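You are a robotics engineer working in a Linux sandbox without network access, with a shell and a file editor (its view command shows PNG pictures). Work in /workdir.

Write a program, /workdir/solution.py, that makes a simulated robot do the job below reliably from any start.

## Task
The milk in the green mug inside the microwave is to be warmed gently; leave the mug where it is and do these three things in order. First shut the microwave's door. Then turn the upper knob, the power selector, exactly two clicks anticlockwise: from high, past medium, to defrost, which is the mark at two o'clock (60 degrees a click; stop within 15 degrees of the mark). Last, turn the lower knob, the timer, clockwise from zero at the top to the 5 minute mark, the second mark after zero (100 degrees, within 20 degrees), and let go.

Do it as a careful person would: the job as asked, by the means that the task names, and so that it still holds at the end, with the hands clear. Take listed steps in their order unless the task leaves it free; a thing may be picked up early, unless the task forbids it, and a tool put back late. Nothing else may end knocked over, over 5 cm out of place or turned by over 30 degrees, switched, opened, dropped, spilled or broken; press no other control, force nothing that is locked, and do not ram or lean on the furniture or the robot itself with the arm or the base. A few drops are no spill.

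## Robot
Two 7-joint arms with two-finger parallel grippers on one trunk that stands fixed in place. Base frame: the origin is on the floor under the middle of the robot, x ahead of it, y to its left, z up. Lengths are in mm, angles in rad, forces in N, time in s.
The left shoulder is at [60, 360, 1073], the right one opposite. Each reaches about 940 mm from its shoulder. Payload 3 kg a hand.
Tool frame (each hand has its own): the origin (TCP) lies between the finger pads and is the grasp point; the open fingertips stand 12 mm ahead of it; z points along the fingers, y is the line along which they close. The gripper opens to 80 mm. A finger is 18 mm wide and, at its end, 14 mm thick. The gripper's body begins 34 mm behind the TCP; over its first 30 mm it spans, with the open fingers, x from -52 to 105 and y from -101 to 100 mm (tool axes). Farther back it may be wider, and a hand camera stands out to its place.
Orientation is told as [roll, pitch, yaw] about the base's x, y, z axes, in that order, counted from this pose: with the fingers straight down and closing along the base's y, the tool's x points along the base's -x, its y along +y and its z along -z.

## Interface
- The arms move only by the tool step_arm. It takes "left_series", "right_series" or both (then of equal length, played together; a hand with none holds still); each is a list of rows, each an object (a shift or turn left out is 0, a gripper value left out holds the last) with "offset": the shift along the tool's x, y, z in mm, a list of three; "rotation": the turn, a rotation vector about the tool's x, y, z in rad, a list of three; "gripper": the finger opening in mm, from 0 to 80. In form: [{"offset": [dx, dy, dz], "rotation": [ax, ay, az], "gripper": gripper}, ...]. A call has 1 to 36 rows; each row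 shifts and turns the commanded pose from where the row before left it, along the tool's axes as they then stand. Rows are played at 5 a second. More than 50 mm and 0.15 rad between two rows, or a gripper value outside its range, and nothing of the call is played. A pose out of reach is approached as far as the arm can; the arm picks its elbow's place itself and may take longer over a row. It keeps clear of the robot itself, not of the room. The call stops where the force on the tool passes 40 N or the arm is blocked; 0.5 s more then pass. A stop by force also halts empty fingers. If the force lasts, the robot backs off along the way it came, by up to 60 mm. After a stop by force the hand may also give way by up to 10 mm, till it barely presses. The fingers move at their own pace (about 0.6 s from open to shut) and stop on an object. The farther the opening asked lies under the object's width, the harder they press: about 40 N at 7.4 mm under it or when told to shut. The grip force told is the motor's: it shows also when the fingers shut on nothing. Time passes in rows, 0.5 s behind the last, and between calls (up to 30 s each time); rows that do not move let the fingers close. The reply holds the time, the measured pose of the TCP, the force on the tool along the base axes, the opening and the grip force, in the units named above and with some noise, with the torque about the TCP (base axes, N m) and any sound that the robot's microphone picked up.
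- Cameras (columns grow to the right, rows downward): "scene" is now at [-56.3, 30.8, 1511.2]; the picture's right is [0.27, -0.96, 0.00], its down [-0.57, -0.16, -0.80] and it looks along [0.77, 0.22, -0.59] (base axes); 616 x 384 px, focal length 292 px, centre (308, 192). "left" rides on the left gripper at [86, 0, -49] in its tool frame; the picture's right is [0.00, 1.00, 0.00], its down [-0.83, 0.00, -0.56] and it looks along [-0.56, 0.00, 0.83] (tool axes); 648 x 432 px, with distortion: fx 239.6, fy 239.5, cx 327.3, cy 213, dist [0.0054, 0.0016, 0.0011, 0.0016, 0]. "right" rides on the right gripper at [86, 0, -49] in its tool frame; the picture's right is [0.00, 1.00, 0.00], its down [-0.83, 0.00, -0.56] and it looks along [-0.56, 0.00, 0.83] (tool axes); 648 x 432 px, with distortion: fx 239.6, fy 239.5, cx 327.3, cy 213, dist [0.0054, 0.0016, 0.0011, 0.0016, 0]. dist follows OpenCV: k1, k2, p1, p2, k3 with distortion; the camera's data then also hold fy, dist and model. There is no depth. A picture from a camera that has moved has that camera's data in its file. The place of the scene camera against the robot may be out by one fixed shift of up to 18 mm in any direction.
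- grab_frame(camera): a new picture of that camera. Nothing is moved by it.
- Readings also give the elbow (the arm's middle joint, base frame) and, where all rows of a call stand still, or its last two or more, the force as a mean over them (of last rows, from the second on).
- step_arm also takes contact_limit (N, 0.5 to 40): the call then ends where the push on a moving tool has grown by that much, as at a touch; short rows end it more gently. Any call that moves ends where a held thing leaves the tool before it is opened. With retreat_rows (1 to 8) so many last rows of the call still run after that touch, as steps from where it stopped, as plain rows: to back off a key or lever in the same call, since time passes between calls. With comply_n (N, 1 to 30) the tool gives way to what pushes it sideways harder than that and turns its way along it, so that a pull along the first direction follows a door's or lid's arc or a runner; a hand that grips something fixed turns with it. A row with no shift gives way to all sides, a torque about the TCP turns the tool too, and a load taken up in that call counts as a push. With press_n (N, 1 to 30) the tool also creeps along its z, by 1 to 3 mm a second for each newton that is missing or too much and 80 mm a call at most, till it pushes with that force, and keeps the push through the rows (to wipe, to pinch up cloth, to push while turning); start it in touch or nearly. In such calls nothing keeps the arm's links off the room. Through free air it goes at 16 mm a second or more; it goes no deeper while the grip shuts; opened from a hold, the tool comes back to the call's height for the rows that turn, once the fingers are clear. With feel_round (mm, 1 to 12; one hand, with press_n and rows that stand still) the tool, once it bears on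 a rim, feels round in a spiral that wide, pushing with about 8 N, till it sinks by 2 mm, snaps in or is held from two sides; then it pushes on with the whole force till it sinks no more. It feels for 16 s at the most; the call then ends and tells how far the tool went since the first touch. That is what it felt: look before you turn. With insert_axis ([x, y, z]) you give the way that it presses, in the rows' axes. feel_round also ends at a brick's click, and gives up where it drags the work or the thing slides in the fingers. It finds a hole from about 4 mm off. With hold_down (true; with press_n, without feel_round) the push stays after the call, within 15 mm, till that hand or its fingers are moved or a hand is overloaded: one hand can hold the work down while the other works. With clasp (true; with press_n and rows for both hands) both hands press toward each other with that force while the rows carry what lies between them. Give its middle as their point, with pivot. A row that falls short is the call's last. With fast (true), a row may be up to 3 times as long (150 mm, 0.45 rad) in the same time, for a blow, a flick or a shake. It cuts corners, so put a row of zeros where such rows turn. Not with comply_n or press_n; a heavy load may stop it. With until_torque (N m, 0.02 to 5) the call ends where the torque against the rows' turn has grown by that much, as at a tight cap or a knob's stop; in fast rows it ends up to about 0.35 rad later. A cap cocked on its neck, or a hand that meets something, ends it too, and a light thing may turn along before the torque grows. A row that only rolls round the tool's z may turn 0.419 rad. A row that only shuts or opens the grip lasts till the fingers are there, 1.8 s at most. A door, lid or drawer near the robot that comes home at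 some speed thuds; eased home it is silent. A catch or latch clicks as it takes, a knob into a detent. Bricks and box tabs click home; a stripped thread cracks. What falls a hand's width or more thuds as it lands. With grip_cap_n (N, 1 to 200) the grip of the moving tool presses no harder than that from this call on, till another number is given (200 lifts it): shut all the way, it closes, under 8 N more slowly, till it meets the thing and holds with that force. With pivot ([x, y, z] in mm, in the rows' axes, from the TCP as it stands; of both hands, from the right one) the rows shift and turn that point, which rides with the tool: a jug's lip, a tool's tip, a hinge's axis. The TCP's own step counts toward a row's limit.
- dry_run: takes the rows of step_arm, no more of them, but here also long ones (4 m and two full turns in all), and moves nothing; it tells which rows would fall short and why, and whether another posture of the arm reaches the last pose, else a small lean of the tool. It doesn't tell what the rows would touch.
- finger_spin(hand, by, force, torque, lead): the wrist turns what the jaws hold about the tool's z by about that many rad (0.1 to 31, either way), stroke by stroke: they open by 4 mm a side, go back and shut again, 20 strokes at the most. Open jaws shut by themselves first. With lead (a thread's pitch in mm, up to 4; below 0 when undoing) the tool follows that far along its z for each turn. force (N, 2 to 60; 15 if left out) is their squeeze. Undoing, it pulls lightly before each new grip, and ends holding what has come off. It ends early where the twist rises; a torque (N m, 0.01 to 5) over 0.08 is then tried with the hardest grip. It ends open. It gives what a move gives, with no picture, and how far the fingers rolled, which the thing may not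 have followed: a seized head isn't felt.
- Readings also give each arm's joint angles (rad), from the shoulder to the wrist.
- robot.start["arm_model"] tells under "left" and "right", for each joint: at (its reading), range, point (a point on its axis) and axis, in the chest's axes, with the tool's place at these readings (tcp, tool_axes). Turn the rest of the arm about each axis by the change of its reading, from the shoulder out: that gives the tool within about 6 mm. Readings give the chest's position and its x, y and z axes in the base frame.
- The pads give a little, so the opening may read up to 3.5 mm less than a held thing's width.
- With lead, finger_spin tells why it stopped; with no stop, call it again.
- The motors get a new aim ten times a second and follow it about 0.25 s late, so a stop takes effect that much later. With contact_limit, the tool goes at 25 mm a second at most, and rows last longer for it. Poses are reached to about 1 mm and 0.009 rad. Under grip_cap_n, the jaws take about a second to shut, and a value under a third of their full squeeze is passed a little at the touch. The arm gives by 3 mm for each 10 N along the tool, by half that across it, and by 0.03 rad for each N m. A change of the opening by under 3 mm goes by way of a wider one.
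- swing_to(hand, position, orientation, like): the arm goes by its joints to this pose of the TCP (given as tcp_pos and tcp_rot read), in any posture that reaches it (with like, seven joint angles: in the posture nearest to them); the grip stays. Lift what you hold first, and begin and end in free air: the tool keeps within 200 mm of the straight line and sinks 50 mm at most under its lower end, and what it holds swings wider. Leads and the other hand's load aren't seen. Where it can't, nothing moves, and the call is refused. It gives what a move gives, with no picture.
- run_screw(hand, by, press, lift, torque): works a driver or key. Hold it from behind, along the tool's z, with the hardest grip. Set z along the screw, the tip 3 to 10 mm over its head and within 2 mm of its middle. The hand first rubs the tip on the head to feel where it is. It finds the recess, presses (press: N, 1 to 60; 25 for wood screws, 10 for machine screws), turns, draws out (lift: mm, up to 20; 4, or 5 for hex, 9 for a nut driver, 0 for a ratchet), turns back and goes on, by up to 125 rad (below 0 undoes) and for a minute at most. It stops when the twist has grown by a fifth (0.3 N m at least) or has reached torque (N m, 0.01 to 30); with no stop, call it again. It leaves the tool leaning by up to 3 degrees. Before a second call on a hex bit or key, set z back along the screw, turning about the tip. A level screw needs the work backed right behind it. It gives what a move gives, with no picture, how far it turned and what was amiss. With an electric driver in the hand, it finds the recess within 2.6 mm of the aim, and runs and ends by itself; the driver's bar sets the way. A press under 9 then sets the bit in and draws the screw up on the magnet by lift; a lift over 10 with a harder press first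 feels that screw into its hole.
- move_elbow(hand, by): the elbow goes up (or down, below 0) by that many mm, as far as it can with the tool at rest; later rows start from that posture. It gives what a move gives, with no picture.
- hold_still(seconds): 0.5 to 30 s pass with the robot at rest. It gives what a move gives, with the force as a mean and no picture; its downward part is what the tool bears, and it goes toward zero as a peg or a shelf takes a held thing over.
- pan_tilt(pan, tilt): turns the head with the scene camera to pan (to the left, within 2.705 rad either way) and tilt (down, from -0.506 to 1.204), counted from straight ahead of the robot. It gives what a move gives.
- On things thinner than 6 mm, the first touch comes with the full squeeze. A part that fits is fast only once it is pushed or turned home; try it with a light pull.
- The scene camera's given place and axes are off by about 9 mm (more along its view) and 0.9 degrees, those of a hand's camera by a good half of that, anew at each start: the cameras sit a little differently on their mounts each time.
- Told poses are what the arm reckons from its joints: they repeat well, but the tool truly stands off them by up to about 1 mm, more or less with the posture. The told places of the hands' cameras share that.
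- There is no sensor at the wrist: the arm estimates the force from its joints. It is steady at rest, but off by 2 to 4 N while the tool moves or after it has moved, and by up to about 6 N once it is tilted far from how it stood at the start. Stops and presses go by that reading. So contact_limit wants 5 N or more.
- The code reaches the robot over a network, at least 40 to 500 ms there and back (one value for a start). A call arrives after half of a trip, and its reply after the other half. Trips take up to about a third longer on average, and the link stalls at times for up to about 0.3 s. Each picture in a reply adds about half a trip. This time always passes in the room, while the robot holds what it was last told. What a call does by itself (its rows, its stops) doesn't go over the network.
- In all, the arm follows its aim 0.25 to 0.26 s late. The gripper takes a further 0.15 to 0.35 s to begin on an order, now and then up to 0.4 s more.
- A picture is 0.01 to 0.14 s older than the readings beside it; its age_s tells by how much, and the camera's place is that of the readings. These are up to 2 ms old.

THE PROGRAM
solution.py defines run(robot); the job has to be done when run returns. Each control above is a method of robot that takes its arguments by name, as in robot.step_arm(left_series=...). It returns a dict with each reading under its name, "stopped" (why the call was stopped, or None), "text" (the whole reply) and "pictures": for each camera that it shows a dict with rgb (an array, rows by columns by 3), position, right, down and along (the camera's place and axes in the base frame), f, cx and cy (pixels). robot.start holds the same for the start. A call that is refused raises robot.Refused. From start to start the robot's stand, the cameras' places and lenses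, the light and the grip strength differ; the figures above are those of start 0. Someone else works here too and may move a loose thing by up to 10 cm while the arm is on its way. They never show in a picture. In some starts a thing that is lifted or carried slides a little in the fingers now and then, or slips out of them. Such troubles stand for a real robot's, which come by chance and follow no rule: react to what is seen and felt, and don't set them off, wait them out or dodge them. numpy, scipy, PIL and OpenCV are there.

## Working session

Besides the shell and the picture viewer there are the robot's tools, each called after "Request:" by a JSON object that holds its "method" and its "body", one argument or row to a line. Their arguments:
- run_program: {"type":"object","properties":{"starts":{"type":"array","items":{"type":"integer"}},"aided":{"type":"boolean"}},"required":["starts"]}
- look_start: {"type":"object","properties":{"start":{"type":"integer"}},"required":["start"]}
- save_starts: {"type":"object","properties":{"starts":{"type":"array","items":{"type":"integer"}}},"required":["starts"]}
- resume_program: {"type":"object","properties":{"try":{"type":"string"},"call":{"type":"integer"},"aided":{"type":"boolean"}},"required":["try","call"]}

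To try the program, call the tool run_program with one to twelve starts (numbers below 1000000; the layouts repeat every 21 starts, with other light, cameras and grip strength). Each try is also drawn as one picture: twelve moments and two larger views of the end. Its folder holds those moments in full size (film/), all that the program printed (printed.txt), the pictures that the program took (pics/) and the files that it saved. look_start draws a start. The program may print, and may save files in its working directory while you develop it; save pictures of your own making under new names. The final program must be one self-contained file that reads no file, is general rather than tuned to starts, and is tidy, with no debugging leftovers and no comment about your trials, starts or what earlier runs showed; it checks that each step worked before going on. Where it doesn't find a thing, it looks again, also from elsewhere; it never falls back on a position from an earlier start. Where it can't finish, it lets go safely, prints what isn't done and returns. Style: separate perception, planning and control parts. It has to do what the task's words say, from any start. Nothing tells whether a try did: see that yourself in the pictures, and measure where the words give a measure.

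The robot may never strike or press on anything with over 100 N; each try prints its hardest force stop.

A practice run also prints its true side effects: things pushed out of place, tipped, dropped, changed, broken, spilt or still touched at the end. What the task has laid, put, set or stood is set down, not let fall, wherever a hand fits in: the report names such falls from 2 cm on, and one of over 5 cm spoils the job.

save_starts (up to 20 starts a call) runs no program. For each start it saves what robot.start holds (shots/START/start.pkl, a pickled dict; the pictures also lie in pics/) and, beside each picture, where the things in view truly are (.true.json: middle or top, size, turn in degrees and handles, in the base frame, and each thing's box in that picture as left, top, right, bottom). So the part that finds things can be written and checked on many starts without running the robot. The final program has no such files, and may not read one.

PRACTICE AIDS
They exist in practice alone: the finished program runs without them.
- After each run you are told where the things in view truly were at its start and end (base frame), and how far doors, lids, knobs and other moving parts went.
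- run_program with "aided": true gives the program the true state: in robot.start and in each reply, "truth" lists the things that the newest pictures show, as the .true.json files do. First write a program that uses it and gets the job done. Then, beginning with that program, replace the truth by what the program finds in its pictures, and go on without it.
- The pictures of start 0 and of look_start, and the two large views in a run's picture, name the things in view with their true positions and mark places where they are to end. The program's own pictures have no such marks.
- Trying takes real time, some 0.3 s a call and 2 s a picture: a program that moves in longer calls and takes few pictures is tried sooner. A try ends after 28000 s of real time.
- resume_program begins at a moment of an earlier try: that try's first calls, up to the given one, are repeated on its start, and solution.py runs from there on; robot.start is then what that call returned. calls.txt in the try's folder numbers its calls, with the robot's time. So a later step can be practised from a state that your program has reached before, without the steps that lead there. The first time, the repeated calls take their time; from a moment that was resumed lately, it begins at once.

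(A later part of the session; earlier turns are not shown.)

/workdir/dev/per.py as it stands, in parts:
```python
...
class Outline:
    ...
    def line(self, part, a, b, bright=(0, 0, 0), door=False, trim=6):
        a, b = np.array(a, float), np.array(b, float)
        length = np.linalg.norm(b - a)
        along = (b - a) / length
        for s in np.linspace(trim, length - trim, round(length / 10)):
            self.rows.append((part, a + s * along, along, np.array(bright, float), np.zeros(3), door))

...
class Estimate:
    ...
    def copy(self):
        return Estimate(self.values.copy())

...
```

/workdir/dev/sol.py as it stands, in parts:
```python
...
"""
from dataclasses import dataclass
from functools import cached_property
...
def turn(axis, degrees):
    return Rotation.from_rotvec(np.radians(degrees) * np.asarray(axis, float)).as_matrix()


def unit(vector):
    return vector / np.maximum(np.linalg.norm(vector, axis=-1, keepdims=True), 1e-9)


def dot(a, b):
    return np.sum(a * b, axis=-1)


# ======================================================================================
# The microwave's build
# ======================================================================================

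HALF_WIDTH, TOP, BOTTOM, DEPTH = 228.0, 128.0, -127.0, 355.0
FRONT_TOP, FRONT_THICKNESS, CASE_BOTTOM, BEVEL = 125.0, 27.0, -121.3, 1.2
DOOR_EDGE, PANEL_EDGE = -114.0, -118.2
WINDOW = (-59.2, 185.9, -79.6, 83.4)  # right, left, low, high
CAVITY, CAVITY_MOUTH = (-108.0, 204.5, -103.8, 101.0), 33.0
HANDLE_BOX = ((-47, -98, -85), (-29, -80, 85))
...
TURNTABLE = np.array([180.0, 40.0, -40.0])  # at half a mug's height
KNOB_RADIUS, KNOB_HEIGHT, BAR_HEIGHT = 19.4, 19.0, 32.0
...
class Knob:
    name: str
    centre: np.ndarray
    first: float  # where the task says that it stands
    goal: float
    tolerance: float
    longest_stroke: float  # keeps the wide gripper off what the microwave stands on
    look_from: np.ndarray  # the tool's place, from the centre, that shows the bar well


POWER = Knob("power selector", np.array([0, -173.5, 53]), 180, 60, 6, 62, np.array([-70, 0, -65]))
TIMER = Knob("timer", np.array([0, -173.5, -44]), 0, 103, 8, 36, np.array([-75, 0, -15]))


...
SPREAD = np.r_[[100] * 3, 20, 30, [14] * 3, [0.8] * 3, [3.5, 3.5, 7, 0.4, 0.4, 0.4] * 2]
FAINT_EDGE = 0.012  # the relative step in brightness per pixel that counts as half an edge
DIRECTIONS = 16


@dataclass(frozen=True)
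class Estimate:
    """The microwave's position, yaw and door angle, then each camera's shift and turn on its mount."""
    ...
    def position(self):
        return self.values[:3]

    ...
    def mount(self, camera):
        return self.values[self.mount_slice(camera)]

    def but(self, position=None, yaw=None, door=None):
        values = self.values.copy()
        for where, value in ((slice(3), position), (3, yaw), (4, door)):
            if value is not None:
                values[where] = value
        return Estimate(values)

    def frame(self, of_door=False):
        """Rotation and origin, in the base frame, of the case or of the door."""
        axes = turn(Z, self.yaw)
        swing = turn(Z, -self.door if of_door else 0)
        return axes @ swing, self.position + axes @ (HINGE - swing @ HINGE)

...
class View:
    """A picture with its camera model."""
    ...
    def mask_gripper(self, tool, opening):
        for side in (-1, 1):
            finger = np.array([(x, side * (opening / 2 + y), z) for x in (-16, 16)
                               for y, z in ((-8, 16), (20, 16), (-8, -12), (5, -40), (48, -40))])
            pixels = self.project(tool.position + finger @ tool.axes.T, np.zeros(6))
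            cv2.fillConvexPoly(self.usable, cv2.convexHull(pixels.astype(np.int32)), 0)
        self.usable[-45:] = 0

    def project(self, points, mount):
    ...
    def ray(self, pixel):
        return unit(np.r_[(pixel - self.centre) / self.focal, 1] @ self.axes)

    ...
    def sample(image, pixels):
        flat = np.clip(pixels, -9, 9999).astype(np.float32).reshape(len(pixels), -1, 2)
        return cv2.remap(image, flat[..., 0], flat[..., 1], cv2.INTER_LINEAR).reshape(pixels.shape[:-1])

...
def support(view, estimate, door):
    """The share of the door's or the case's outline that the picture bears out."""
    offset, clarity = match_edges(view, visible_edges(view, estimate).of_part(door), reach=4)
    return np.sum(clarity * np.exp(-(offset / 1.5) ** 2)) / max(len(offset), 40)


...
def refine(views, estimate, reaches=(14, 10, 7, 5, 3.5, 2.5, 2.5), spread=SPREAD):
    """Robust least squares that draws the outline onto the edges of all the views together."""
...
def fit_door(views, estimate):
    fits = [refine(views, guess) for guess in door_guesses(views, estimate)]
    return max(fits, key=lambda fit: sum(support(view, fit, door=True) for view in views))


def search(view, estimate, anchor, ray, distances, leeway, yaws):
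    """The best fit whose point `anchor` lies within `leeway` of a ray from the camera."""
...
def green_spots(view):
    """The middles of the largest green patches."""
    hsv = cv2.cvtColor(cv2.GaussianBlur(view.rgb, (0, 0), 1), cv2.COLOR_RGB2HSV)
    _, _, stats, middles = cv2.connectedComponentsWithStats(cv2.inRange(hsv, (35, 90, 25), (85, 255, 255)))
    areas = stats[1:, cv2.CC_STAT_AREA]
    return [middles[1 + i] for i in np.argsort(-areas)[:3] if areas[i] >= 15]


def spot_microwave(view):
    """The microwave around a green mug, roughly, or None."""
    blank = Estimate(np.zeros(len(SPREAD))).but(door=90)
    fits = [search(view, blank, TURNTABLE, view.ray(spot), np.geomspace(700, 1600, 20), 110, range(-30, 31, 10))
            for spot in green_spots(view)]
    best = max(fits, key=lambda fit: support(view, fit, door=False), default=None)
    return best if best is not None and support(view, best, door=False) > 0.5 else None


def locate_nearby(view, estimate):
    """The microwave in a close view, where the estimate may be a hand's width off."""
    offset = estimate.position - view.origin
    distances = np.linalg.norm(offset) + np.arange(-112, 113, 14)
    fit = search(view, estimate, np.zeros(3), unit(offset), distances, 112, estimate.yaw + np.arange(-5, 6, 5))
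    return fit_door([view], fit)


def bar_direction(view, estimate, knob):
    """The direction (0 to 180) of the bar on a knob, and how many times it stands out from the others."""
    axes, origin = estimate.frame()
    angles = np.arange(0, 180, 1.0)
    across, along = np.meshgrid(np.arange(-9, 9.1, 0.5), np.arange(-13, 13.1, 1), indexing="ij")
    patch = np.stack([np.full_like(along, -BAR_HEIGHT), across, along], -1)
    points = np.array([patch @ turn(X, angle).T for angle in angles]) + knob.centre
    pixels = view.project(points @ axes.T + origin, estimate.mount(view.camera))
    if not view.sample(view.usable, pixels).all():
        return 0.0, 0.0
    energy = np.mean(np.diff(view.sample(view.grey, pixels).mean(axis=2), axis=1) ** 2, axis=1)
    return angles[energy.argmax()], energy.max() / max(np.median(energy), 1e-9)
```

```bash
cd /workdir/dev; python - <<'E'
s=open('sol.py').read()
s=s.replace('''    first: float  # where the task says that it stands
    goal: float
    tolerance: float
''','''    first: float  # the mark that it is turned from
    goal: float
    tolerance: float
    run_down: float  # how far it turns back by itself while the hand works
''')
s=s.replace('''POWER = Knob("power selector", np.array([0, -173.5, 53]), 180, 60, 6, 62, np.array([-70, 0, -65]))
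TIMER = Knob("timer", np.array([0, -173.5, -44]), 0, 103, 8, 36, np.array([-75, 0, -15]))
''','''POWER = Knob("power selector", np.array([0, -173.5, 53]), first=180, goal=60, tolerance=8,
             run_down=0, longest_stroke=65, look_from=np.array([-70, 0, -65]))
TIMER = Knob("timer", np.array([0, -173.5, -44]), first=0, goal=100, tolerance=8,
             run_down=5, longest_stroke=37, look_from=np.array([-75, 0, -15]))
''')
s=s.replace('''def dot(a, b):
    return np.sum(a * b, axis=-1)
''','''def dot(a, b):
    return np.sum(a * b, axis=-1)


@dataclass(frozen=True)
class Pose:
    position: np.ndarray
    axes: np.ndarray  # columns: the tool's x, y and z in the base frame


class Trouble(Exception):
    """A step did not go as it should."""
''')
s=s.replace("DIRECTIONS = 16\n","DIRECTIONS = 16\nGOOD_SUPPORT = 0.5\n")
old=s[s.index("def spot_microwave"):]
new='''def spot_microwave(view):
    """The microwave around a green mug, roughly, or None."""
    blank = Estimate(np.zeros(len(SPREAD))).but(door=90)
    fits = [search(view, blank, TURNTABLE, view.ray(spot), np.geomspace(400, 1600, 33), 110, range(-30, 31, 10))
            for spot in green_spots(view)]
    best = max(fits, key=lambda fit: support(view, fit, door=False), default=None)
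    return best if best is not None and support(view, best, door=False) > GOOD_SUPPORT else None


def locate_nearby(view, estimate):
    """The microwave in a close view, where the estimate may be a hand's width off, or None."""
    offset = estimate.position - view.origin
    distances = np.linalg.norm(offset) + np.arange(-112, 113, 14)
    fit = search(view, estimate, np.zeros(3), unit(offset), distances, 112, estimate.yaw + np.arange(-5, 6, 5))
    fit = fit_door([view], fit)
    return fit if support(view, fit, door=False) > GOOD_SUPPORT else None


def fit_shut_front(views, estimate):
    """The microwave's place to about a millimetre, or None.

    Views from differently turned hands tell the camera's seat on its mount apart from that place.
    """
    spread = SPREAD.copy()
    spread[4] = 0.01
    fit = refine(views, estimate.but(door=0), spread=spread)
    shares = [(support(view, fit, door=False) + support(view, fit, door=True)) / 2 for view in views]
    return fit if np.mean(shares) > GOOD_SUPPORT and min(shares) > 0.7 * GOOD_SUPPORT else None


def knob_angle(view, estimate, knob):
    """Where a knob points, by the direction of the bar on its face, or None if that is not clear."""
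    axes, origin = estimate.frame()
    # The bar looks alike after half a turn, so only the half circle around the knob's way is tried.
    angles = (knob.first + knob.goal) / 2 + np.arange(-90, 90)
    across, along = np.meshgrid(np.arange(-9, 9.1, 0.5), np.arange(-13, 13.1, 1), indexing="ij")
    patch = np.stack([np.full_like(along, -BAR_HEIGHT), across, along], -1)
    points = knob.centre + np.array([patch @ turn(X, angle).T for angle in angles])
    pixels = view.project(origin + points @ axes.T, estimate.mount(view.camera))
    energy = np.mean(np.diff(view.sample(view.grey, pixels).mean(axis=2), axis=1) ** 2, axis=1)
    clear = (view.sample(view.usable, pixels).all() and energy.max() > 10 * np.median(energy)
             and support(view, estimate, door=False) > GOOD_SUPPORT / 2)
    return angles[energy.argmax()] if clear else None


# ======================================================================================
# Planning
# ======================================================================================

FINGERS_DOWN = np.diag([-1.0, 1, -1])
FINGERS_AHEAD = np.column_stack([Z, -Y, X])  # with the camera on top
FINGERS_AHEAD_POSTURE = [0.9, -0.4, -0.6, 2.6, -2.4, 0.6, -0.5]  # leaves the right wrist room to roll
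REST = {"left": Pose(np.array([450.0, 380, 1320]), FINGERS_DOWN),
        "right": Pose(np.array([480.0, -290, 1320]), FINGERS_DOWN)}
HEAD_TURNS = ((0, 0.55), (0.4, 0.55), (-0.4, 0.55), (0, 0.3), (0, 0.8))

# Places of the right hand, from the power knob; all lie above or beside the door's sweep.
OVERVIEWS = ((-250, 0, 200), (-220, -50, 170), (-270, 40, 170))
FRONT_VIEWS = ((-210, 0, 60), (-220, -40, 90))
OUT_OF_THE_WAY = (-220, -110, 130)
CLEAR_OF_KNOBS = (-150, 0, -40)

PUSH_RADIUS, PUSH_HEIGHT, HOVER_HEIGHT, PUSH_TILT = 250, TOP - 30, TOP + 110, 35
FINGERTIP = 14
SLOW_FROM = 10  # the door angle from which the door is eased into its catch
KNOB_STANDOFF, KNOB_GRIP = 70, 20  # the tool's distance from the panel


def before_panel(estimate, offset, knob=POWER, axes=FINGERS_AHEAD):
    case, origin = estimate.frame()
    return Pose(origin + case @ (knob.centre + offset), case @ axes)


def survey_poses(estimate):
    """Poses that face the control panel with the hand rolled, pitched and yawed."""
    turned = (FINGERS_AHEAD @ turn(Z, -55), FINGERS_AHEAD @ turn(Y, 15),
              FINGERS_AHEAD @ turn(Z, 55), turn(Z, -20) @ FINGERS_AHEAD)
    return [before_panel(estimate, (0, 15, -35) - 145 * axes[:, 2], axes=axes) for axes in turned]


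def at_knob(estimate, knob, distance, roll):
    return before_panel(estimate, -distance * X, knob, FINGERS_AHEAD @ turn(Z, roll))


def strokes(knob, angle):
    """How many equal strokes bring the knob from this angle to its goal, and the turn of each."""
    total = knob.goal + knob.run_down - angle
    count = int(np.ceil(abs(total) / knob.longest_stroke))
    return count, total / count


def at_door(estimate, angle, gap=0, height=PUSH_HEIGHT):
    """The left hand, leaning toward the door's upper frame, with its fingertips `gap` before it."""
    door, origin = estimate.but(door=angle).frame(of_door=True)
    return Pose(origin + door @ (-FINGERTIP - gap, HALF_WIDTH - PUSH_RADIUS, height),
                door @ turn(Y, -PUSH_TILT) @ FINGERS_DOWN)


def above_door(estimate, angle):
    return at_door(estimate, angle, gap=90, height=HOVER_HEIGHT)


def door_arc(estimate):
    """From above the open door down to its face, and along its swing till it is nearly shut."""
    last = min(estimate.door, SLOW_FROM)
    angles = np.linspace(estimate.door + 3, last, 2 + int((estimate.door - last) / 4))
    return [at_door(estimate, estimate.door, gap=50)] + [at_door(estimate, angle) for angle in angles]


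# ======================================================================================
# Control
# ======================================================================================

OPEN, AROUND_KNOB, SHUT = 80, 58, 0
KNOB_SQUEEZE, KNOB_WIDTHS = 25, (35, 43)
MOST_ROWS = 36
TRIES = 3


class Arm:
    """One arm with its hand camera."""

    def __init__(self, robot, hand):
        self.robot, self.hand = robot, hand
        self.readings = robot.start
        self.clicks = 0

    @property
    def pose(self):
        axes = Rotation.from_euler("xyz", self.readings[f"{self.hand}_tcp_rot"]).as_matrix() @ FINGERS_DOWN
        return Pose(np.array(self.readings[f"{self.hand}_tcp_pos"], float), axes)

    @property
    def opening(self):
        return self.readings[f"{self.hand}_opening"]

    def look(self):
        view = View(self.hand, self.robot.grab_frame(camera=self.hand)["pictures"][self.hand])
        view.mask_gripper(self.pose, self.opening)
        return view

    def play(self, rows, **limits):
        """Play the rows; returns why they were stopped, or None."""
        for first in range(0, len(rows), MOST_ROWS):
            self.readings = self.robot.step_arm(**{f"{self.hand}_series": rows[first:first + MOST_ROWS]}, **limits)
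            self.clicks += sum(line.count("click") for line in self.readings["text"].splitlines()
                               if line.startswith("heard"))
            if self.readings["stopped"]:
                return self.readings["stopped"]
        return None

    def rows_through(self, poses, step):
        rows, here = [], self.pose
        for goal in poses:
            shift = goal.position - here.position
            rotation = Rotation.from_matrix(here.axes.T @ goal.axes).as_rotvec()
            count = max(1, int(np.ceil(max(np.linalg.norm(shift) / step, np.linalg.norm(rotation) / 0.13))))
            for i in range(count):
                axes = here.axes @ Rotation.from_rotvec(rotation * i / count).as_matrix()
                rows.append({"offset": (shift @ axes / count).tolist(), "rotation": (rotation / count).tolist()})
            here = goal
        return rows

    def move(self, *poses, opening=None, step=40, **limits):
        rows = self.rows_through(poses, step)
        if opening is not None:
            rows[0]["gripper"] = opening
        self.expect(poses[-1], self.play(rows, **limits))

    def swing(self, pose, posture):
        orientation = roll_pitch_yaw(pose.axes)
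        self.readings = self.robot.swing_to(hand=self.hand, position=pose.position.tolist(),
                                            orientation=orientation, like=posture)
        self.expect(pose, self.readings["stopped"])

    def expect(self, pose, stopped):
        if stopped:
            raise Trouble(f"the {self.hand} hand was stopped: {stopped}")
        twist = Rotation.from_matrix(self.pose.axes.T @ pose.axes).magnitude()
        if np.linalg.norm(self.pose.position - pose.position) > 6 or twist > 0.06:
            raise Trouble(f"the {self.hand} hand fell short of its aim")

    def roll(self, degrees):
        count = int(np.ceil(abs(degrees) / 5))
        stopped = self.play([{"rotation": [0, 0, float(np.radians(degrees) / count)]}] * count + [{}] * 2)
        if stopped:
            raise Trouble(f"the {self.hand} hand was stopped while turning: {stopped}")

    def set_opening(self, opening, **limits):
        self.play([{"gripper": opening}, {}, {}], **limits)

    def back_off(self, distance):
        self.play([{"offset": [0, 0, -distance / 3]}] * 3)

    def rest(self):
        here, rest = self.pose, REST[self.hand]
        self.move(Pose(np.r_[here.position[:2], rest.position[2]], here.axes), rest)


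def roll_pitch_yaw(axes):
    with warnings.catch_warnings():
        warnings.simplefilter("ignore")  # level fingers leave the split between roll and yaw free
        return Rotation.from_matrix(axes @ FINGERS_DOWN).as_euler("xyz").tolist()


class Job:
    """The left hand shuts the door and the right hand turns the knobs.

    Each step looks before it acts and afterwards, so that it can be tried again.
    """

    def __init__(self, robot):
        self.robot = robot
        self.left, self.right = Arm(robot, "left"), Arm(robot, "right")
        self.estimate = None
        self.knobs_located = False

    def find_microwave(self):
        self.left.rest()
        self.right.rest()
        for view in self.look_around():
            self.estimate = spot_microwave(view)
            if self.estimate is not None:
                self.right.swing(before_panel(self.estimate, OVERVIEWS[0]), FINGERS_AHEAD_POSTURE)
                return
        raise Trouble("no microwave with a green mug in it is in sight")

    def look_around(self):
        for pan, tilt in HEAD_TURNS:
            self.robot.pan_tilt(pan=pan, tilt=tilt)
            yield View("scene", self.robot.grab_frame(camera="scene")["pictures"]["scene"])
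        yield self.right.look()
        yield self.left.look()

    def look_at_front(self, places):
        """Bring the estimate up to date from the first of these places that gives a good view."""
        for place in places:
            self.right.move(before_panel(self.estimate, place), opening=OPEN)
            view = self.right.look()
            fit = locate_nearby(view, self.estimate)
            if fit is not None:
                self.estimate = fit
                return view
        raise Trouble("the microwave's front cannot be made out")

    def door_is_shut(self, view):
        return abs(self.estimate.door) < 1.2 and support(view, self.estimate, door=True) > GOOD_SUPPORT

    def shut_door(self):
        views = [self.look_at_front(OVERVIEWS), self.look_at_front(FRONT_VIEWS)]
        if self.door_is_shut(views[-1]):
            return
        views.append(self.left.look())
        self.estimate = fit_door(views, self.estimate)
        self.right.move(before_panel(self.estimate, OUT_OF_THE_WAY))
        try:
            self.measure_door(views)
            self.push_door()
        finally:
            self.left.back_off(90)
            self.left.rest()
        if not self.door_is_shut(self.look_at_front(FRONT_VIEWS)):
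            raise Trouble("the door is not seen to be shut")

    def measure_door(self, views):
        for aside in (0, 12):
            self.left.move(above_door(self.estimate, self.estimate.door + aside), opening=SHUT)
            views = [*views, self.left.look()]
            self.estimate = fit_door(views, self.estimate)
            if support(views[-1], self.estimate, door=True) > GOOD_SUPPORT:
                return
        raise Trouble("the door cannot be made out")

    def push_door(self):
        self.left.move(above_door(self.estimate, self.estimate.door))
        self.left.move(*door_arc(self.estimate), contact_limit=15)
        clicks = self.left.clicks
        for angle in np.arange(min(self.estimate.door, SLOW_FROM) - 2, -0.5, -1.5):
            rows = self.left.rows_through([at_door(self.estimate, angle)], step=2.5)
            if self.left.play(rows, contact_limit=8) or self.left.clicks > clicks:
                return

    def locate_knobs(self):
        views = [self.look_at_front(FRONT_VIEWS)]
        if not self.door_is_shut(views[0]):
            raise Trouble("the door is no longer shut")
        for pose in survey_poses(self.estimate):
            self.right.move(pose)
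            views.append(self.right.look())
        fit = fit_shut_front(views, self.estimate)
        if fit is None:
            raise Trouble("the pictures of the control panel do not agree")
        self.estimate, self.knobs_located = fit, True

    def read_knob(self, knob):
        for aside in ((0, 0, 0), (-25, 0, 15), (-15, -15, 10)):
            self.right.move(before_panel(self.estimate, knob.look_from + aside, knob), opening=OPEN)
            angle = knob_angle(self.right.look(), self.estimate, knob)
            if angle is not None:
                return angle
        raise Trouble(f"the {knob.name} cannot be read")

    def set_knob(self, knob):
        if not self.knobs_located:
            self.locate_knobs()
        self.knobs_located = False  # till this knob has borne the measurement out
        angle = self.read_knob(knob)
        if abs(angle - knob.goal) > knob.tolerance:
            self.turn_knob(knob, *strokes(knob, angle))
            angle = self.read_knob(knob)
        if abs(angle - knob.goal) > knob.tolerance:
            raise Trouble(f"the {knob.name} stands at {angle:.0f} degrees, not at {knob.goal}")
        self.knobs_located = True
        print(f"The {knob.name} stands at {angle:.0f} degrees.")

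    def turn_knob(self, knob, count, stroke):
        self.right.move(at_knob(self.estimate, knob, KNOB_STANDOFF, -stroke / 2), opening=AROUND_KNOB)
        try:
            for _ in range(count):
                self.right.move(at_knob(self.estimate, knob, KNOB_GRIP, -stroke / 2), step=5, contact_limit=8)
                self.right.set_opening(SHUT, grip_cap_n=KNOB_SQUEEZE)
                if not KNOB_WIDTHS[0] < self.right.opening < KNOB_WIDTHS[1]:
                    raise Trouble(f"the fingers did not close on the {knob.name}")
                self.right.roll(stroke)
                self.right.set_opening(AROUND_KNOB)
        finally:
            if self.right.opening < AROUND_KNOB - 5:
                self.right.set_opening(AROUND_KNOB)
            self.right.back_off(KNOB_STANDOFF - KNOB_GRIP)

    def withdraw(self):
        self.right.move(before_panel(self.estimate, CLEAR_OF_KNOBS))


def run(robot):
    job = Job(robot)
    steps = (("find the microwave", job.find_microwave),
             ("shut the door", job.shut_door),
             ("turn the power selector to defrost", lambda: job.set_knob(POWER)),
             ("turn the timer to five minutes", lambda: job.set_knob(TIMER)),
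             ("take the hand away", job.withdraw))
    for number, (name, step) in enumerate(steps):
        for _ in range(TRIES):
            try:
                step()
                break
            except (Trouble, robot.Refused) as trouble:
                print(f"Could not {name}: {trouble}.")
        else:
            print("Not done: " + "; ".join(name for name, _ in steps[number:]) + ".")
            return
    print("Done: the door is shut, the power is on defrost and the timer is at five minutes.")
'''
s=s.replace(old,new).replace("from dataclasses","import warnings\nfrom dataclasses")
open('sol.py','w').write(s)
E
cat > wrap.py <<'E'


# ---- development wrapper
_run = run
def run(robot):
    import pickle
    np.set_printoptions(precision=1, suppress=True, linewidth=200)
    log = open('log.txt', 'w')
    class Proxy:
        start = robot.start; Refused = robot.Refused
        def __getattr__(s, name):
            def call(**k):
                L = getattr(robot, name)(**k)
                h = k.get('hand') or ('left' if 'left_series' in k else 'right' if 'right_series' in k else None)
                if h:
                    extra = [l for l in L['text'].split('\n') if not l.startswith(('left_', 'right_', 'chest', 'head', 'time', h + ' joints allow'))]
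                    print(L['time'], h, L[h + '_tcp_pos'], 'F', L[h + '_contact_force'], 'M', L[h + '_moment'], 'o', L[h + '_opening'], L[h + '_grip_force'], 'q', L[h + '_joint angles'], L['stopped'], extra, file=log, flush=True)
                else: print(name, k, [l for l in L['text'].split('\n') if l.startswith('heard')], file=log, flush=True)
                return L
            return call
    g = globals()
    def wrap(n):
        f = g[n]
        def w(views, *a):
            e = f(views, *a); vs = views if isinstance(views, list) else [views]
            if isinstance(e, Estimate): print('   ', n, e.values[:5], ['%.2f/%.2f' % (support(v, e, False), support(v, e, True)) for v in vs], e.values[11:], file=log, flush=True)
            else: print('   ', n, e, ('%.2f' % support(views, a[0], False)) if n == 'knob_angle' else '', file=log, flush=True)
            return e
        g[n] = w
    for n in ('spot_microwave', 'locate_nearby', 'fit_door', 'fit_shut_front', 'knob_angle'): wrap(n)
    ex = Arm.expect
    def expect(s, pose, stopped):
        print('      err', s.pose.position - pose.position, file=log, flush=True); ex(s, pose, stopped)
    Arm.expect = expect
    _run(Proxy())
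E
cat sol.py wrap.py > ../solution.py; python -c "
import sol,numpy as np
print(sol.turn(sol.Y,-35)@sol.FINGERS_DOWN); import lib; t=np.radians(35); print(lib.frame([np.sin(t),0,-np.cos(t)],[0,0,-1])); print(sol.FINGERS_AHEAD, lib.frame([1,0,0],[0,0,1]))"
```

```text
[[-0.81915204  0.          0.57357644]
 [ 0.          1.          0.        ]
 [-0.57357644  0.         -0.81915204]]
[[-0.82  0.    0.57]
 [ 0.    1.    0.  ]
 [-0.57  0.   -0.82]]
[[ 0. -0.  1.]
 [ 0. -1.  0.]
 [ 1. -0.  0.]] [[ 0.  0.  1.]
 [ 0. -1.  0.]
 [ 1.  0.  0.]]
```

Request:
{"method": "run_program", "body": {
  "starts": [100,101,102]
}}

```text
start 100: the program ran to its end; ended at 160 s after 66 calls; force stops 0; side effects: none; picture: runs/008_start100/film.png
truly, at the start (base frame, mm): microwave door middle [615.0, 156.0, 991.0], turned to 70.0 degrees (shut 0.0, open 100.0); microwave power dial middle [758.0, -174.0, 1044.0], turned to 180.0 degrees (shut 0.0, open 180.0); microwave timer dial middle [758.0, -174.0, 947.0], turned to 0.0 degrees (shut 0.0, open 300.0); teaspoon middle [670.0, 450.0, 917.0], turned -80.0 degrees
truly, at the end (base frame, mm): microwave door middle [786.0, 56.0, 991.0], turned to -0.0 degrees (shut 0.0, open 100.0); microwave power dial middle [758.0, -174.0, 1044.0], turned to 59.6 degrees (shut 0.0, open 180.0); microwave timer dial middle [758.0, -174.0, 947.0], turned to 104.3 degrees (shut 0.0, open 300.0); mug middle [966.0, 58.0, 949.0], turned 36.0 degrees; microwave turntable middle [952.0, 47.0, 898.0], turned to 846.5 degrees (shut 0.0, open 90.0)
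truly, parts that move: microwave door turns from 0 (shut) to 100 (open) degrees: 70 at the start, -0 to 70 on the way, -0 at the end; microwave power dial turns from 0 (shut) to 180 (open) degrees: 180 at the start, 59.6 to 180 on the way, 59.6 at the end; microwave timer dial turns from 0 (shut) to 300 (open) degrees: 0 at the start, 0 to 105.2 on the way, 104.3 at the end; microwave turntable turns from 0 (shut) to 90 (open) degrees: 0 at the start, 0 to 846.5 on the way, 846.5 at the end
The power selector stands at 60 degrees.
The timer stands at 104 degrees.
Done: the door is shut, the power is on defrost and the timer is at five minutes.

start 101: the program ran to its end; ended at 162 s after 66 calls; force stops 0; side effects: none; picture: runs/008_start101/film.png
truly, at the start (base frame, mm): microwave door middle [565.0, 156.0, 991.0], turned to 70.0 degrees (shut 0.0, open 100.0); microwave power dial middle [708.0, -173.0, 1044.0], turned to 180.0 degrees (shut 0.0, open 180.0); microwave timer dial middle [708.0, -173.0, 947.0], turned to 0.0 degrees (shut 0.0, open 300.0); teaspoon middle [620.0, 450.0, 917.0], turned -80.0 degrees; kettle switch middle [863.0, 413.0, 948.0], turned to 0.0 degrees (shut 0.0, open 14.0); mug middle [902.0, 30.0, 949.0], turned -90.0 degrees; microwave turntable middle [902.0, 48.0, 898.0], turned to 0.0 degrees (shut 0.0, open 90.0); kettle lid middle [961.0, 465.0, 1125.0], turned to -0.0 degrees (shut 0.0, open 82.0)
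truly, at the end (base frame, mm): microwave door middle [736.0, 56.0, 991.0], turned to -0.0 degrees (shut 0.0, open 100.0); microwave power dial middle [708.0, -173.0, 1044.0], turned to 59.6 degrees (shut 0.0, open 180.0); microwave timer dial middle [708.0, -173.0, 947.0], turned to 101.6 degrees (shut 0.0, open 300.0); mug middle [918.0, 54.0, 949.0], turned 22.0 degrees; microwave turntable middle [902.0, 48.0, 898.0], turned to 832.0 degrees (shut 0.0, open 90.0); teaspoon middle [620.0, 450.0, 917.0], turned -80.0 degrees
truly, parts that move: microwave door turns from 0 (shut) to 100 (open) degrees: 70 at the start, -0 to 70 on the way, -0 at the end; microwave power dial turns from 0 (shut) to 180 (open) degrees: 180 at the start, 59.6 to 180 on the way, 59.6 at the end; microwave timer dial turns from 0 (shut) to 300 (open) degrees: 0 at the start, 0 to 102.6 on the way, 101.6 at the end; kettle switch turns from 0 (shut) to 14 (open) degrees: 0 at the start, 0 to 0 on the way, 0 at the end; microwave turntable turns from 0 (shut) to 90 (open) degrees: 0 at the start, 0 to 832 on the way, 832 at the end; kettle lid turns from 0 (shut) to 82 (open) degrees: -0 at the start, -0 to -0 on the way, -0 at the end
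The power selector stands at 59 degrees.
The timer stands at 101 degrees.
Done: the door is shut, the power is on defrost and the timer is at five minutes.

start 102: the program ran to its end; ended at 171 s after 66 calls; force stops 0; side effects: none; picture: runs/008_start102/film.png
truly, at the start (base frame, mm): microwave door middle [615.0, 156.0, 991.0], turned to 70.0 degrees (shut 0.0, open 100.0); microwave power dial middle [758.0, -173.0, 1044.0], turned to 180.0 degrees (shut 0.0, open 180.0); microwave timer dial middle [758.0, -173.0, 947.0], turned to 0.0 degrees (shut 0.0, open 300.0); teaspoon middle [670.0, 450.0, 917.0], turned -80.0 degrees
truly, at the end (base frame, mm): microwave door middle [786.0, 56.0, 991.0], turned to -0.0 degrees (shut 0.0, open 100.0); microwave power dial middle [758.0, -173.0, 1044.0], turned to 59.5 degrees (shut 0.0, open 180.0); microwave timer dial middle [758.0, -173.0, 947.0], turned to 101.6 degrees (shut 0.0, open 300.0); mug middle [948.0, 65.0, 949.0], turned 101.0 degrees; microwave turntable middle [952.0, 48.0, 898.0], turned to 910.8 degrees (shut 0.0, open 90.0)
truly, parts that move: microwave door turns from 0 (shut) to 100 (open) degrees: 70 at the start, -0 to 70 on the way, -0 at the end; microwave power dial turns from 0 (shut) to 180 (open) degrees: 180 at the start, 59.5 to 180 on the way, 59.5 at the end; microwave timer dial turns from 0 (shut) to 300 (open) degrees: 0 at the start, 0 to 102.6 on the way, 101.6 at the end; microwave turntable turns from 0 (shut) to 90 (open) degrees: 0 at the start, 0 to 910.8 on the way, 910.8 at the end
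The power selector stands at 59 degrees.
The timer stands at 101 degrees.
Done: the door is shut, the power is on defrost and the timer is at five minutes.
```

View /workdir/runs/008_start101/film.png

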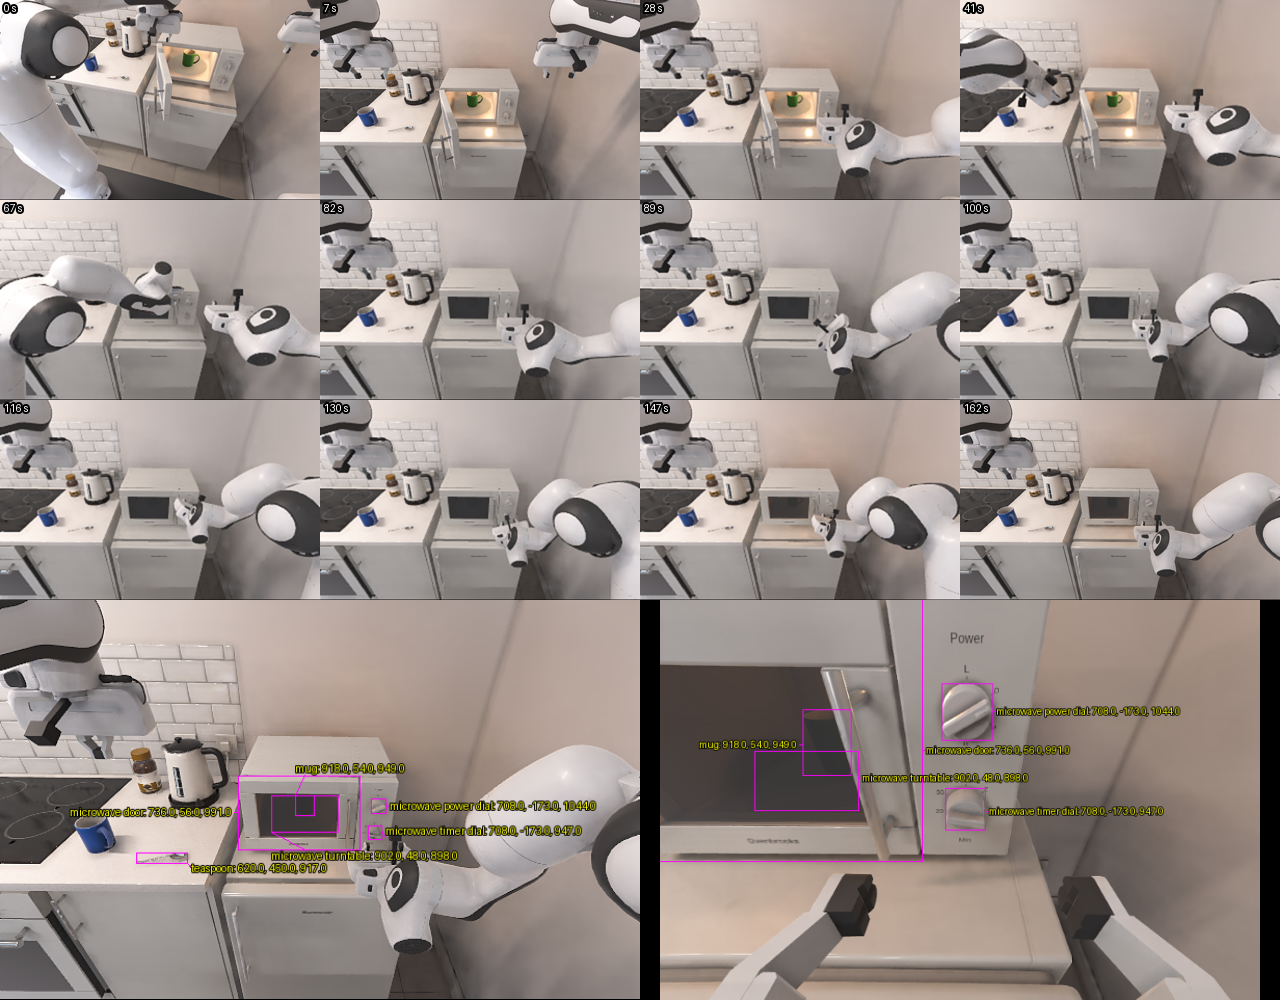

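```bash
cd /workdir; cut -c1-260 runs/008_start101/log.txt | sed -e 's/, /,/g'
```

```text
3.7 left [450.8,379.3,1319.9] F [1.4,-0.1,-0.4] M [-0.04,0.26,0.0] o 80.0 0.0 q [0.063,-0.461,-0.079,1.892,-0.035,1.709,-0.012] None []
      err [ 0.8 -0.7 -0.1]
5.7 right [479.5,-290.1,1319.4] F [1.1,-0.7,1.4] M [-0.09,0.02,-0.01] o 80.0 0.0 q [0.082,-0.361,0.065,1.81,0.021,1.691,0.145] None []
      err [-0.5 -0.1 -0.6]
pan_tilt {'pan': 0,'tilt': 0.55} []
grab_frame {'camera': 'scene'} []
    spot_microwave [726.8  -2.4 978.6   0.1  69.6] ['0.83/0.81'] [0. 0. 0. 0. 0. 0. 0. 0. 0. 0. 0. 0.]
21.4 right [476.8,-175.9,1231.6] F [0.8,0.4,2.2] M [-0.06,0.41,-0.41] o 80.0 0.0 q [0.778,-0.74,-0.216,2.716,-2.185,0.777,-0.97] None []
      err [-0.2  0.3 -0. ]
22.3 right [476.9,-176.0,1231.9] F [0.8,0.5,2.7] M [-0.03,0.43,-0.4] o 80.0 0.0 q [0.778,-0.74,-0.218,2.714,-2.183,0.777,-0.97] None []
      err [-0.1  0.2  0.3]
grab_frame {'camera': 'right'} []
    fit_door [720.9  -2.8 993.7  -0.4  69.8] ['0.80/0.81'] [ 0.   0.   0.   0.   0.   0.  -0.  -0.   0.  -0.1 -0.2  0.3]
    locate_nearby [720.9  -2.8 993.7  -0.4  69.8] ['0.80/0.81'] [ 0.   0.   0.   0.   0.   0.  -0.  -0.   0.  -0.1 -0.2  0.3]
27.6 right [509.5,-174.9,1106.7] F [0.5,1.3,2.0] M [-0.08,0.37,-0.43] o 80.0 0.0 q [0.833,-0.422,-0.29,2.77,-2.452,1.0,-0.56] None []
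      err [-0.1 -0.1  0. ]
grab_frame {'camera': 'right'} []
    fit_door [720.7  -2.8 992.   -0.3  69.5] ['0.85/0.57'] [ 0.   0.   0.   0.   0.   0.   0.   0.  -0.   0.1 -0.2  0.4]
    locate_nearby [720.7  -2.8 992.   -0.3  69.5] ['0.85/0.57'] [ 0.   0.   0.   0.   0.   0.   0.   0.  -0.   0.1 -0.2  0.4]
grab_frame {'camera': 'left'} []
    fit_door [724.3  -0.4 992.3  -0.4  69.9] ['0.80/0.78','0.84/0.55','0.54/0.89'] [-2.1 -1.7  0.3  0.2  0.4  0.  -2.3 -1.7  3.   0.  -0.2  0.4]
36.8 right [503.1,-282.9,1174.7] F [0.8,1.7,1.1] M [-0.05,0.29,-0.49] o 80.0 0.0 q [0.632,-0.761,-0.436,2.794,-2.637,0.667,-0.717] None []
      err [ 0.7 -0.4 -0.6]
40.6 left [454.2,241.9,1230.5] F [3.0,-1.2,-1.6] M [0.07,0.3,-0.18] o 0.0 30.0 q [0.513,-0.7,-0.326,2.423,0.335,1.066,-1.115] None []
      err [-1.1  1.   0.2]
grab_frame {'camera': 'left'} []
    fit_door [721.5  -0.6 994.7  -0.4  69.8] ['0.80/0.78','0.84/0.56','0.54/0.90','0.73/0.86'] [-2.8 -2.8 -3.6  0.3  0.3 -0.1 -2.3 -2.  -0.6  0.  -0.3  0.3]
42.8 left [453.2,240.9,1232.7] F [2.0,0.4,-2.0] M [-0.15,0.35,-0.19] o 0.0 30.4 q [0.518,-0.696,-0.333,2.412,0.342,1.082,-1.119] None []
      err [0.3 0.  0. ]
61.8 left [664.1,-16.7,1093.1] F [3.1,-0.4,-1.8] M [-0.01,0.35,0.06] o 0.0 30.1 q [0.578,0.258,-0.007,1.864,-0.478,0.492,0.75] None []
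      err [-0.1 -0.7  0.4]
63.3 left [672.9,-17.4,1092.7] F [3.1,-0.9,-0.8] M [0.07,0.38,0.02] o 0.0 30.3 q [0.59,0.283,-0.023,1.829,-0.503,0.51,0.799] None []
64.7 left [679.1,-18.7,1093.2] F [3.9,-0.3,-2.5] M [0.01,0.21,-0.02] o 0.0 30.5 q [0.59,0.302,-0.023,1.798,-0.49,0.531,0.808] None []
66.1 left [685.5,-20.5,1092.3] F [1.2,-0.2,-0.5] M [-0.03,0.16,-0.04] o 0.0 30.5 q [0.597,0.325,-0.03,1.765,-0.496,0.553,0.833] None []
67.4 left [692.9,-20.9,1092.3] F [3.9,-0.7,-2.1] M [0.08,0.31,0.02] o 0.0 30.5 q [0.607,0.349,-0.042,1.723,-0.504,0.586,0.86] None ['heard: click']
68.8 left [640.8,-18.1,1166.2] F [1.5,-1.6,-2.1] M [0.2,0.01,-0.02] o 0.0 30.0 q [0.635,0.154,-0.012,1.805,-0.485,0.71,0.852] None []
72.7 left [449.2,379.4,1318.6] F [0.2,-2.9,-1.9] M [0.43,0.15,-0.02] o 0.0 29.3 q [0.414,-0.503,-0.321,1.901,-0.147,1.716,0.105] None []
      err [-0.8 -0.6 -1.4]
74.3 right [510.2,-172.6,1108.7] F [1.8,-0.3,0.6] M [-0.14,0.25,-0.25] o 80.0 0.1 q [0.827,-0.421,-0.278,2.761,-2.423,0.991,-0.578] None []
      err [ 0.  -0.1  1. ]
grab_frame {'camera': 'right'} []
    fit_door [720.8  -2.6 992.6  -0.4  -0.2] ['0.80/0.87'] [ 0.   0.   0.   0.   0.   0.  -0.  -0.  -0.   0.  -0.2  0.4]
    locate_nearby [720.8  -2.6 992.6  -0.4  -0.2] ['0.80/0.87'] [ 0.   0.   0.   0.   0.   0.  -0.  -0.  -0.   0.  -0.2  0.4]
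82.2 right [510.3,-174.2,1105.1] F [1.8,1.5,1.1] M [-0.16,0.36,-0.45] o 80.0 0.0 q [0.824,-0.417,-0.283,2.77,-2.454,0.997,-0.555] None []
      err [ 0.7  0.5 -0.5]
grab_frame {'camera': 'right'} []
    fit_door [721.   -2.5 992.7  -0.4  -0.2] ['0.80/0.86'] [ 0.   0.   0.   0.   0.   0.  -0.  -0.  -0.   0.  -0.2  0.4]
    locate_nearby [721.   -2.5 992.7  -0.4  -0.2] ['0.80/0.86'] [ 0.   0.   0.   0.   0.   0.  -0.  -0.  -0.   0.  -0.2  0.4]
89.4 right [574.4,-160.5,1010.8] F [1.1,0.3,1.4] M [-0.11,0.12,-0.33] o 80.0 0.1 q [0.74,0.026,-0.22,2.59,-2.548,1.114,-1.246] None []
      err [-0.6 -0.4  0.1]
grab_frame {'camera': 'right'} []
92.1 right [579.8,-159.9,973.2] F [1.6,0.7,3.3] M [-0.23,0.36,-0.34] o 80.0 0.0 q [0.757,0.302,-0.182,2.573,-2.557,1.581,-0.103] None []
      err [-0.2  0.2  0. ]
grab_frame {'camera': 'right'} []
95.0 right [575.4,-160.3,1010.4] F [1.1,-0.1,0.0] M [-0.04,0.12,-0.31] o 80.0 0.1 q [0.656,0.03,-0.134,2.587,-2.545,1.121,0.679] None []
      err [ 0.4 -0.2 -0.3]
grab_frame {'camera': 'right'} []
97.7 right [583.0,-110.1,1010.8] F [1.2,0.1,0.5] M [0.01,0.12,-0.28] o 80.0 0.0 q [0.77,0.202,-0.04,2.368,-1.99,1.309,-0.517] None []
      err [-1.1  0.5  0.1]
grab_frame {'camera': 'right'} []
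    fit_shut_front [723.    0.3 991.3  -0.    0. ] ['0.78/0.84','0.67/0.89','0.78/0.87','0.64/0.91','0.61/0.92'] [ 0.   0.   0.   0.   0.   0.  -1.8  0.4  2.8 -0.1 -0.   0.5]
100.3 right [653.5,-172.9,979.1] F [1.8,0.9,2.0] M [-0.18,0.37,-0.44] o 80.0 0.1 q [0.593,0.26,-0.183,2.365,-2.67,1.08,-0.182] None []
      err [ 0.6  0.2 -0.2]
grab_frame {'camera': 'right'} []
    knob_angle 180.0 0.62
102.3 right [652.9,-172.8,1044.4] F [1.3,1.7,0.4] M [-0.09,0.17,-0.58] o 58.0 0.2 q [0.545,0.108,-0.15,2.365,-2.649,0.956,0.241] None []
      err [0.  0.3 0.1]
105.1 right [702.2,-172.5,1044.2] F [0.6,0.4,1.4] M [-0.13,0.18,-0.28] o 58.0 0.0 q [0.513,0.225,-0.161,2.201,-2.677,0.895,0.258] None []
      err [-0.7  0.7 -0.1]
108.2 right [702.2,-172.8,1043.9] F [1.3,0.6,1.4] M [-0.09,0.12,-0.3] o 38.7 23.3 q [0.513,0.223,-0.161,2.201,-2.677,0.894,0.257] None []
111.8 right [702.3,-174.0,1044.2] F [-2.0,2.2,2.2] M [-0.16,0.16,-0.65] o 38.7 23.0 q [0.651,0.23,-0.302,2.197,-2.669,0.874,-0.766] None ['heard: click']
113.4 right [702.7,-172.9,1044.7] F [2.4,1.6,1.7] M [-0.13,0.29,-0.43] o 57.8 0.1 q [0.651,0.23,-0.302,2.194,-2.667,0.873,-0.768] None []
116.0 right [702.3,-173.5,1044.6] F [1.6,1.7,0.8] M [-0.08,0.17,-0.5] o 57.8 0.1 q [0.538,0.225,-0.188,2.201,-2.681,0.894,0.265] None []
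      err [-0.6 -0.3  0.3]
118.3 right [702.4,-173.0,1044.6] F [1.7,1.4,0.8] M [-0.1,0.1,-0.39] o 38.9 22.9 q [0.538,0.225,-0.187,2.201,-2.681,0.894,0.267] None []
121.9 right [702.4,-173.1,1044.7] F [1.5,1.1,2.6] M [-0.08,0.5,-0.07] o 38.9 22.5 q [0.62,0.229,-0.271,2.197,-2.681,0.881,-0.766] None ['heard: click']
123.7 right [702.4,-173.1,1044.7] F [0.9,1.4,1.7] M [-0.09,0.27,-0.38] o 57.9 0.0 q [0.62,0.229,-0.271,2.197,-2.681,0.881,-0.766] None []
125.0 right [652.2,-173.1,1044.8] F [2.3,1.4,0.1] M [-0.08,0.12,-0.44] o 57.9 0.1 q [0.646,0.108,-0.251,2.367,-2.653,0.951,-0.796] None []
126.9 right [653.1,-173.3,978.8] F [2.2,1.3,2.6] M [-0.07,0.41,-0.4] o 80.0 0.0 q [0.606,0.262,-0.195,2.367,-2.663,1.082,-0.183] None []
      err [ 0.2 -0.2 -0.5]
grab_frame {'camera': 'right'} []
    knob_angle 59.0 0.60
128.5 right [648.2,-173.1,933.0] F [0.9,0.4,2.3] M [0.02,0.45,-0.39] o 80.0 0.1 q [0.66,0.377,-0.229,2.361,-2.653,1.166,-0.115] None []
      err [0.3 0.  0.7]
grab_frame {'camera': 'right'} []
    knob_angle 0.0 0.77
130.2 right [652.3,-173.5,946.8] F [0.6,1.5,2.3] M [-0.08,0.28,-0.58] o 57.6 0.0 q [0.693,0.351,-0.272,2.354,-2.656,1.129,-0.429] None []
      err [-0.6 -0.4 -0.5]
133.2 right [703.7,-173.7,947.2] F [0.5,1.4,1.4] M [-0.01,0.22,-0.41] o 57.6 0.0 q [0.648,0.449,-0.279,2.185,-2.683,1.047,-0.419] None []
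      err [ 0.8 -0.5 -0.1]
135.5 right [703.5,-173.4,947.2] F [1.0,1.4,2.3] M [0.01,0.27,-0.37] o 38.9 23.4 q [0.646,0.447,-0.278,2.185,-2.683,1.047,-0.412] None []
138.1 right [703.5,-173.3,947.2] F [1.8,1.0,2.5] M [-0.2,0.45,-0.52] o 38.9 23.3 q [0.548,0.436,-0.18,2.189,-2.695,1.065,0.164] None []
140.3 right [703.5,-173.4,947.2] F [1.8,0.9,2.0] M [-0.18,0.39,-0.47] o 57.9 0.0 q [0.548,0.436,-0.18,2.189,-2.695,1.065,0.164] None []
142.0 right [702.8,-173.3,947.8] F [1.7,0.6,1.1] M [0.0,0.11,-0.28] o 57.9 0.1 q [0.637,0.442,-0.271,2.189,-2.688,1.04,-0.426] None []
      err [-0.1 -0.1  0.5]
144.4 right [702.8,-173.1,947.7] F [1.4,0.0,1.6] M [0.03,0.15,0.0] o 38.7 23.5 q [0.637,0.442,-0.269,2.187,-2.686,1.04,-0.424] None []
146.9 right [702.8,-173.4,947.7] F [2.0,-1.2,1.1] M [-0.09,0.14,-0.02] o 38.7 23.1 q [0.541,0.433,-0.173,2.192,-2.702,1.063,0.155] None []
148.5 right [702.7,-173.2,947.6] F [1.4,0.6,1.3] M [-0.05,0.25,-0.4] o 57.8 0.1 q [0.543,0.433,-0.171,2.19,-2.688,1.065,0.147] None []
150.3 right [702.9,-172.8,946.9] F [1.8,0.0,1.5] M [-0.1,0.23,-0.26] o 57.8 0.0 q [0.628,0.443,-0.258,2.189,-2.69,1.049,-0.422] None []
      err [ 0.   0.4 -0.4]
152.7 right [703.0,-173.3,946.9] F [1.6,0.6,1.6] M [-0.1,0.16,-0.5] o 38.9 23.4 q [0.628,0.443,-0.26,2.189,-2.69,1.051,-0.422] None []
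155.2 right [703.0,-173.1,946.9] F [1.1,1.2,1.8] M [-0.06,0.29,-0.51] o 38.9 23.4 q [0.531,0.435,-0.161,2.192,-2.702,1.07,0.159] None []
157.0 right [703.0,-173.1,946.9] F [1.0,1.6,1.7] M [-0.05,0.27,-0.51] o 57.8 0.0 q [0.531,0.435,-0.161,2.192,-2.702,1.07,0.157] None []
158.4 right [652.7,-172.7,947.4] F [1.7,1.0,1.6] M [-0.07,0.31,-0.37] o 57.8 0.0 q [0.564,0.339,-0.145,2.358,-2.672,1.148,0.154] None []
159.7 right [647.4,-173.5,932.3] F [1.6,0.6,2.5] M [-0.1,0.24,-0.34] o 79.8 0.1 q [0.602,0.368,-0.176,2.365,-2.667,1.164,-0.131] None []
      err [-0.5 -0.4 -0. ]
grab_frame {'camera': 'right'} []
    knob_angle 101.0 0.68
161.4 right [573.2,-173.2,1003.6] F [2.3,2.5,0.7] M [-0.09,0.14,-0.6] o 79.8 0.0 q [0.644,0.026,-0.152,2.615,-2.594,1.131,-0.25] None []
      err [ 0.3 -0.1 -0.7]
```

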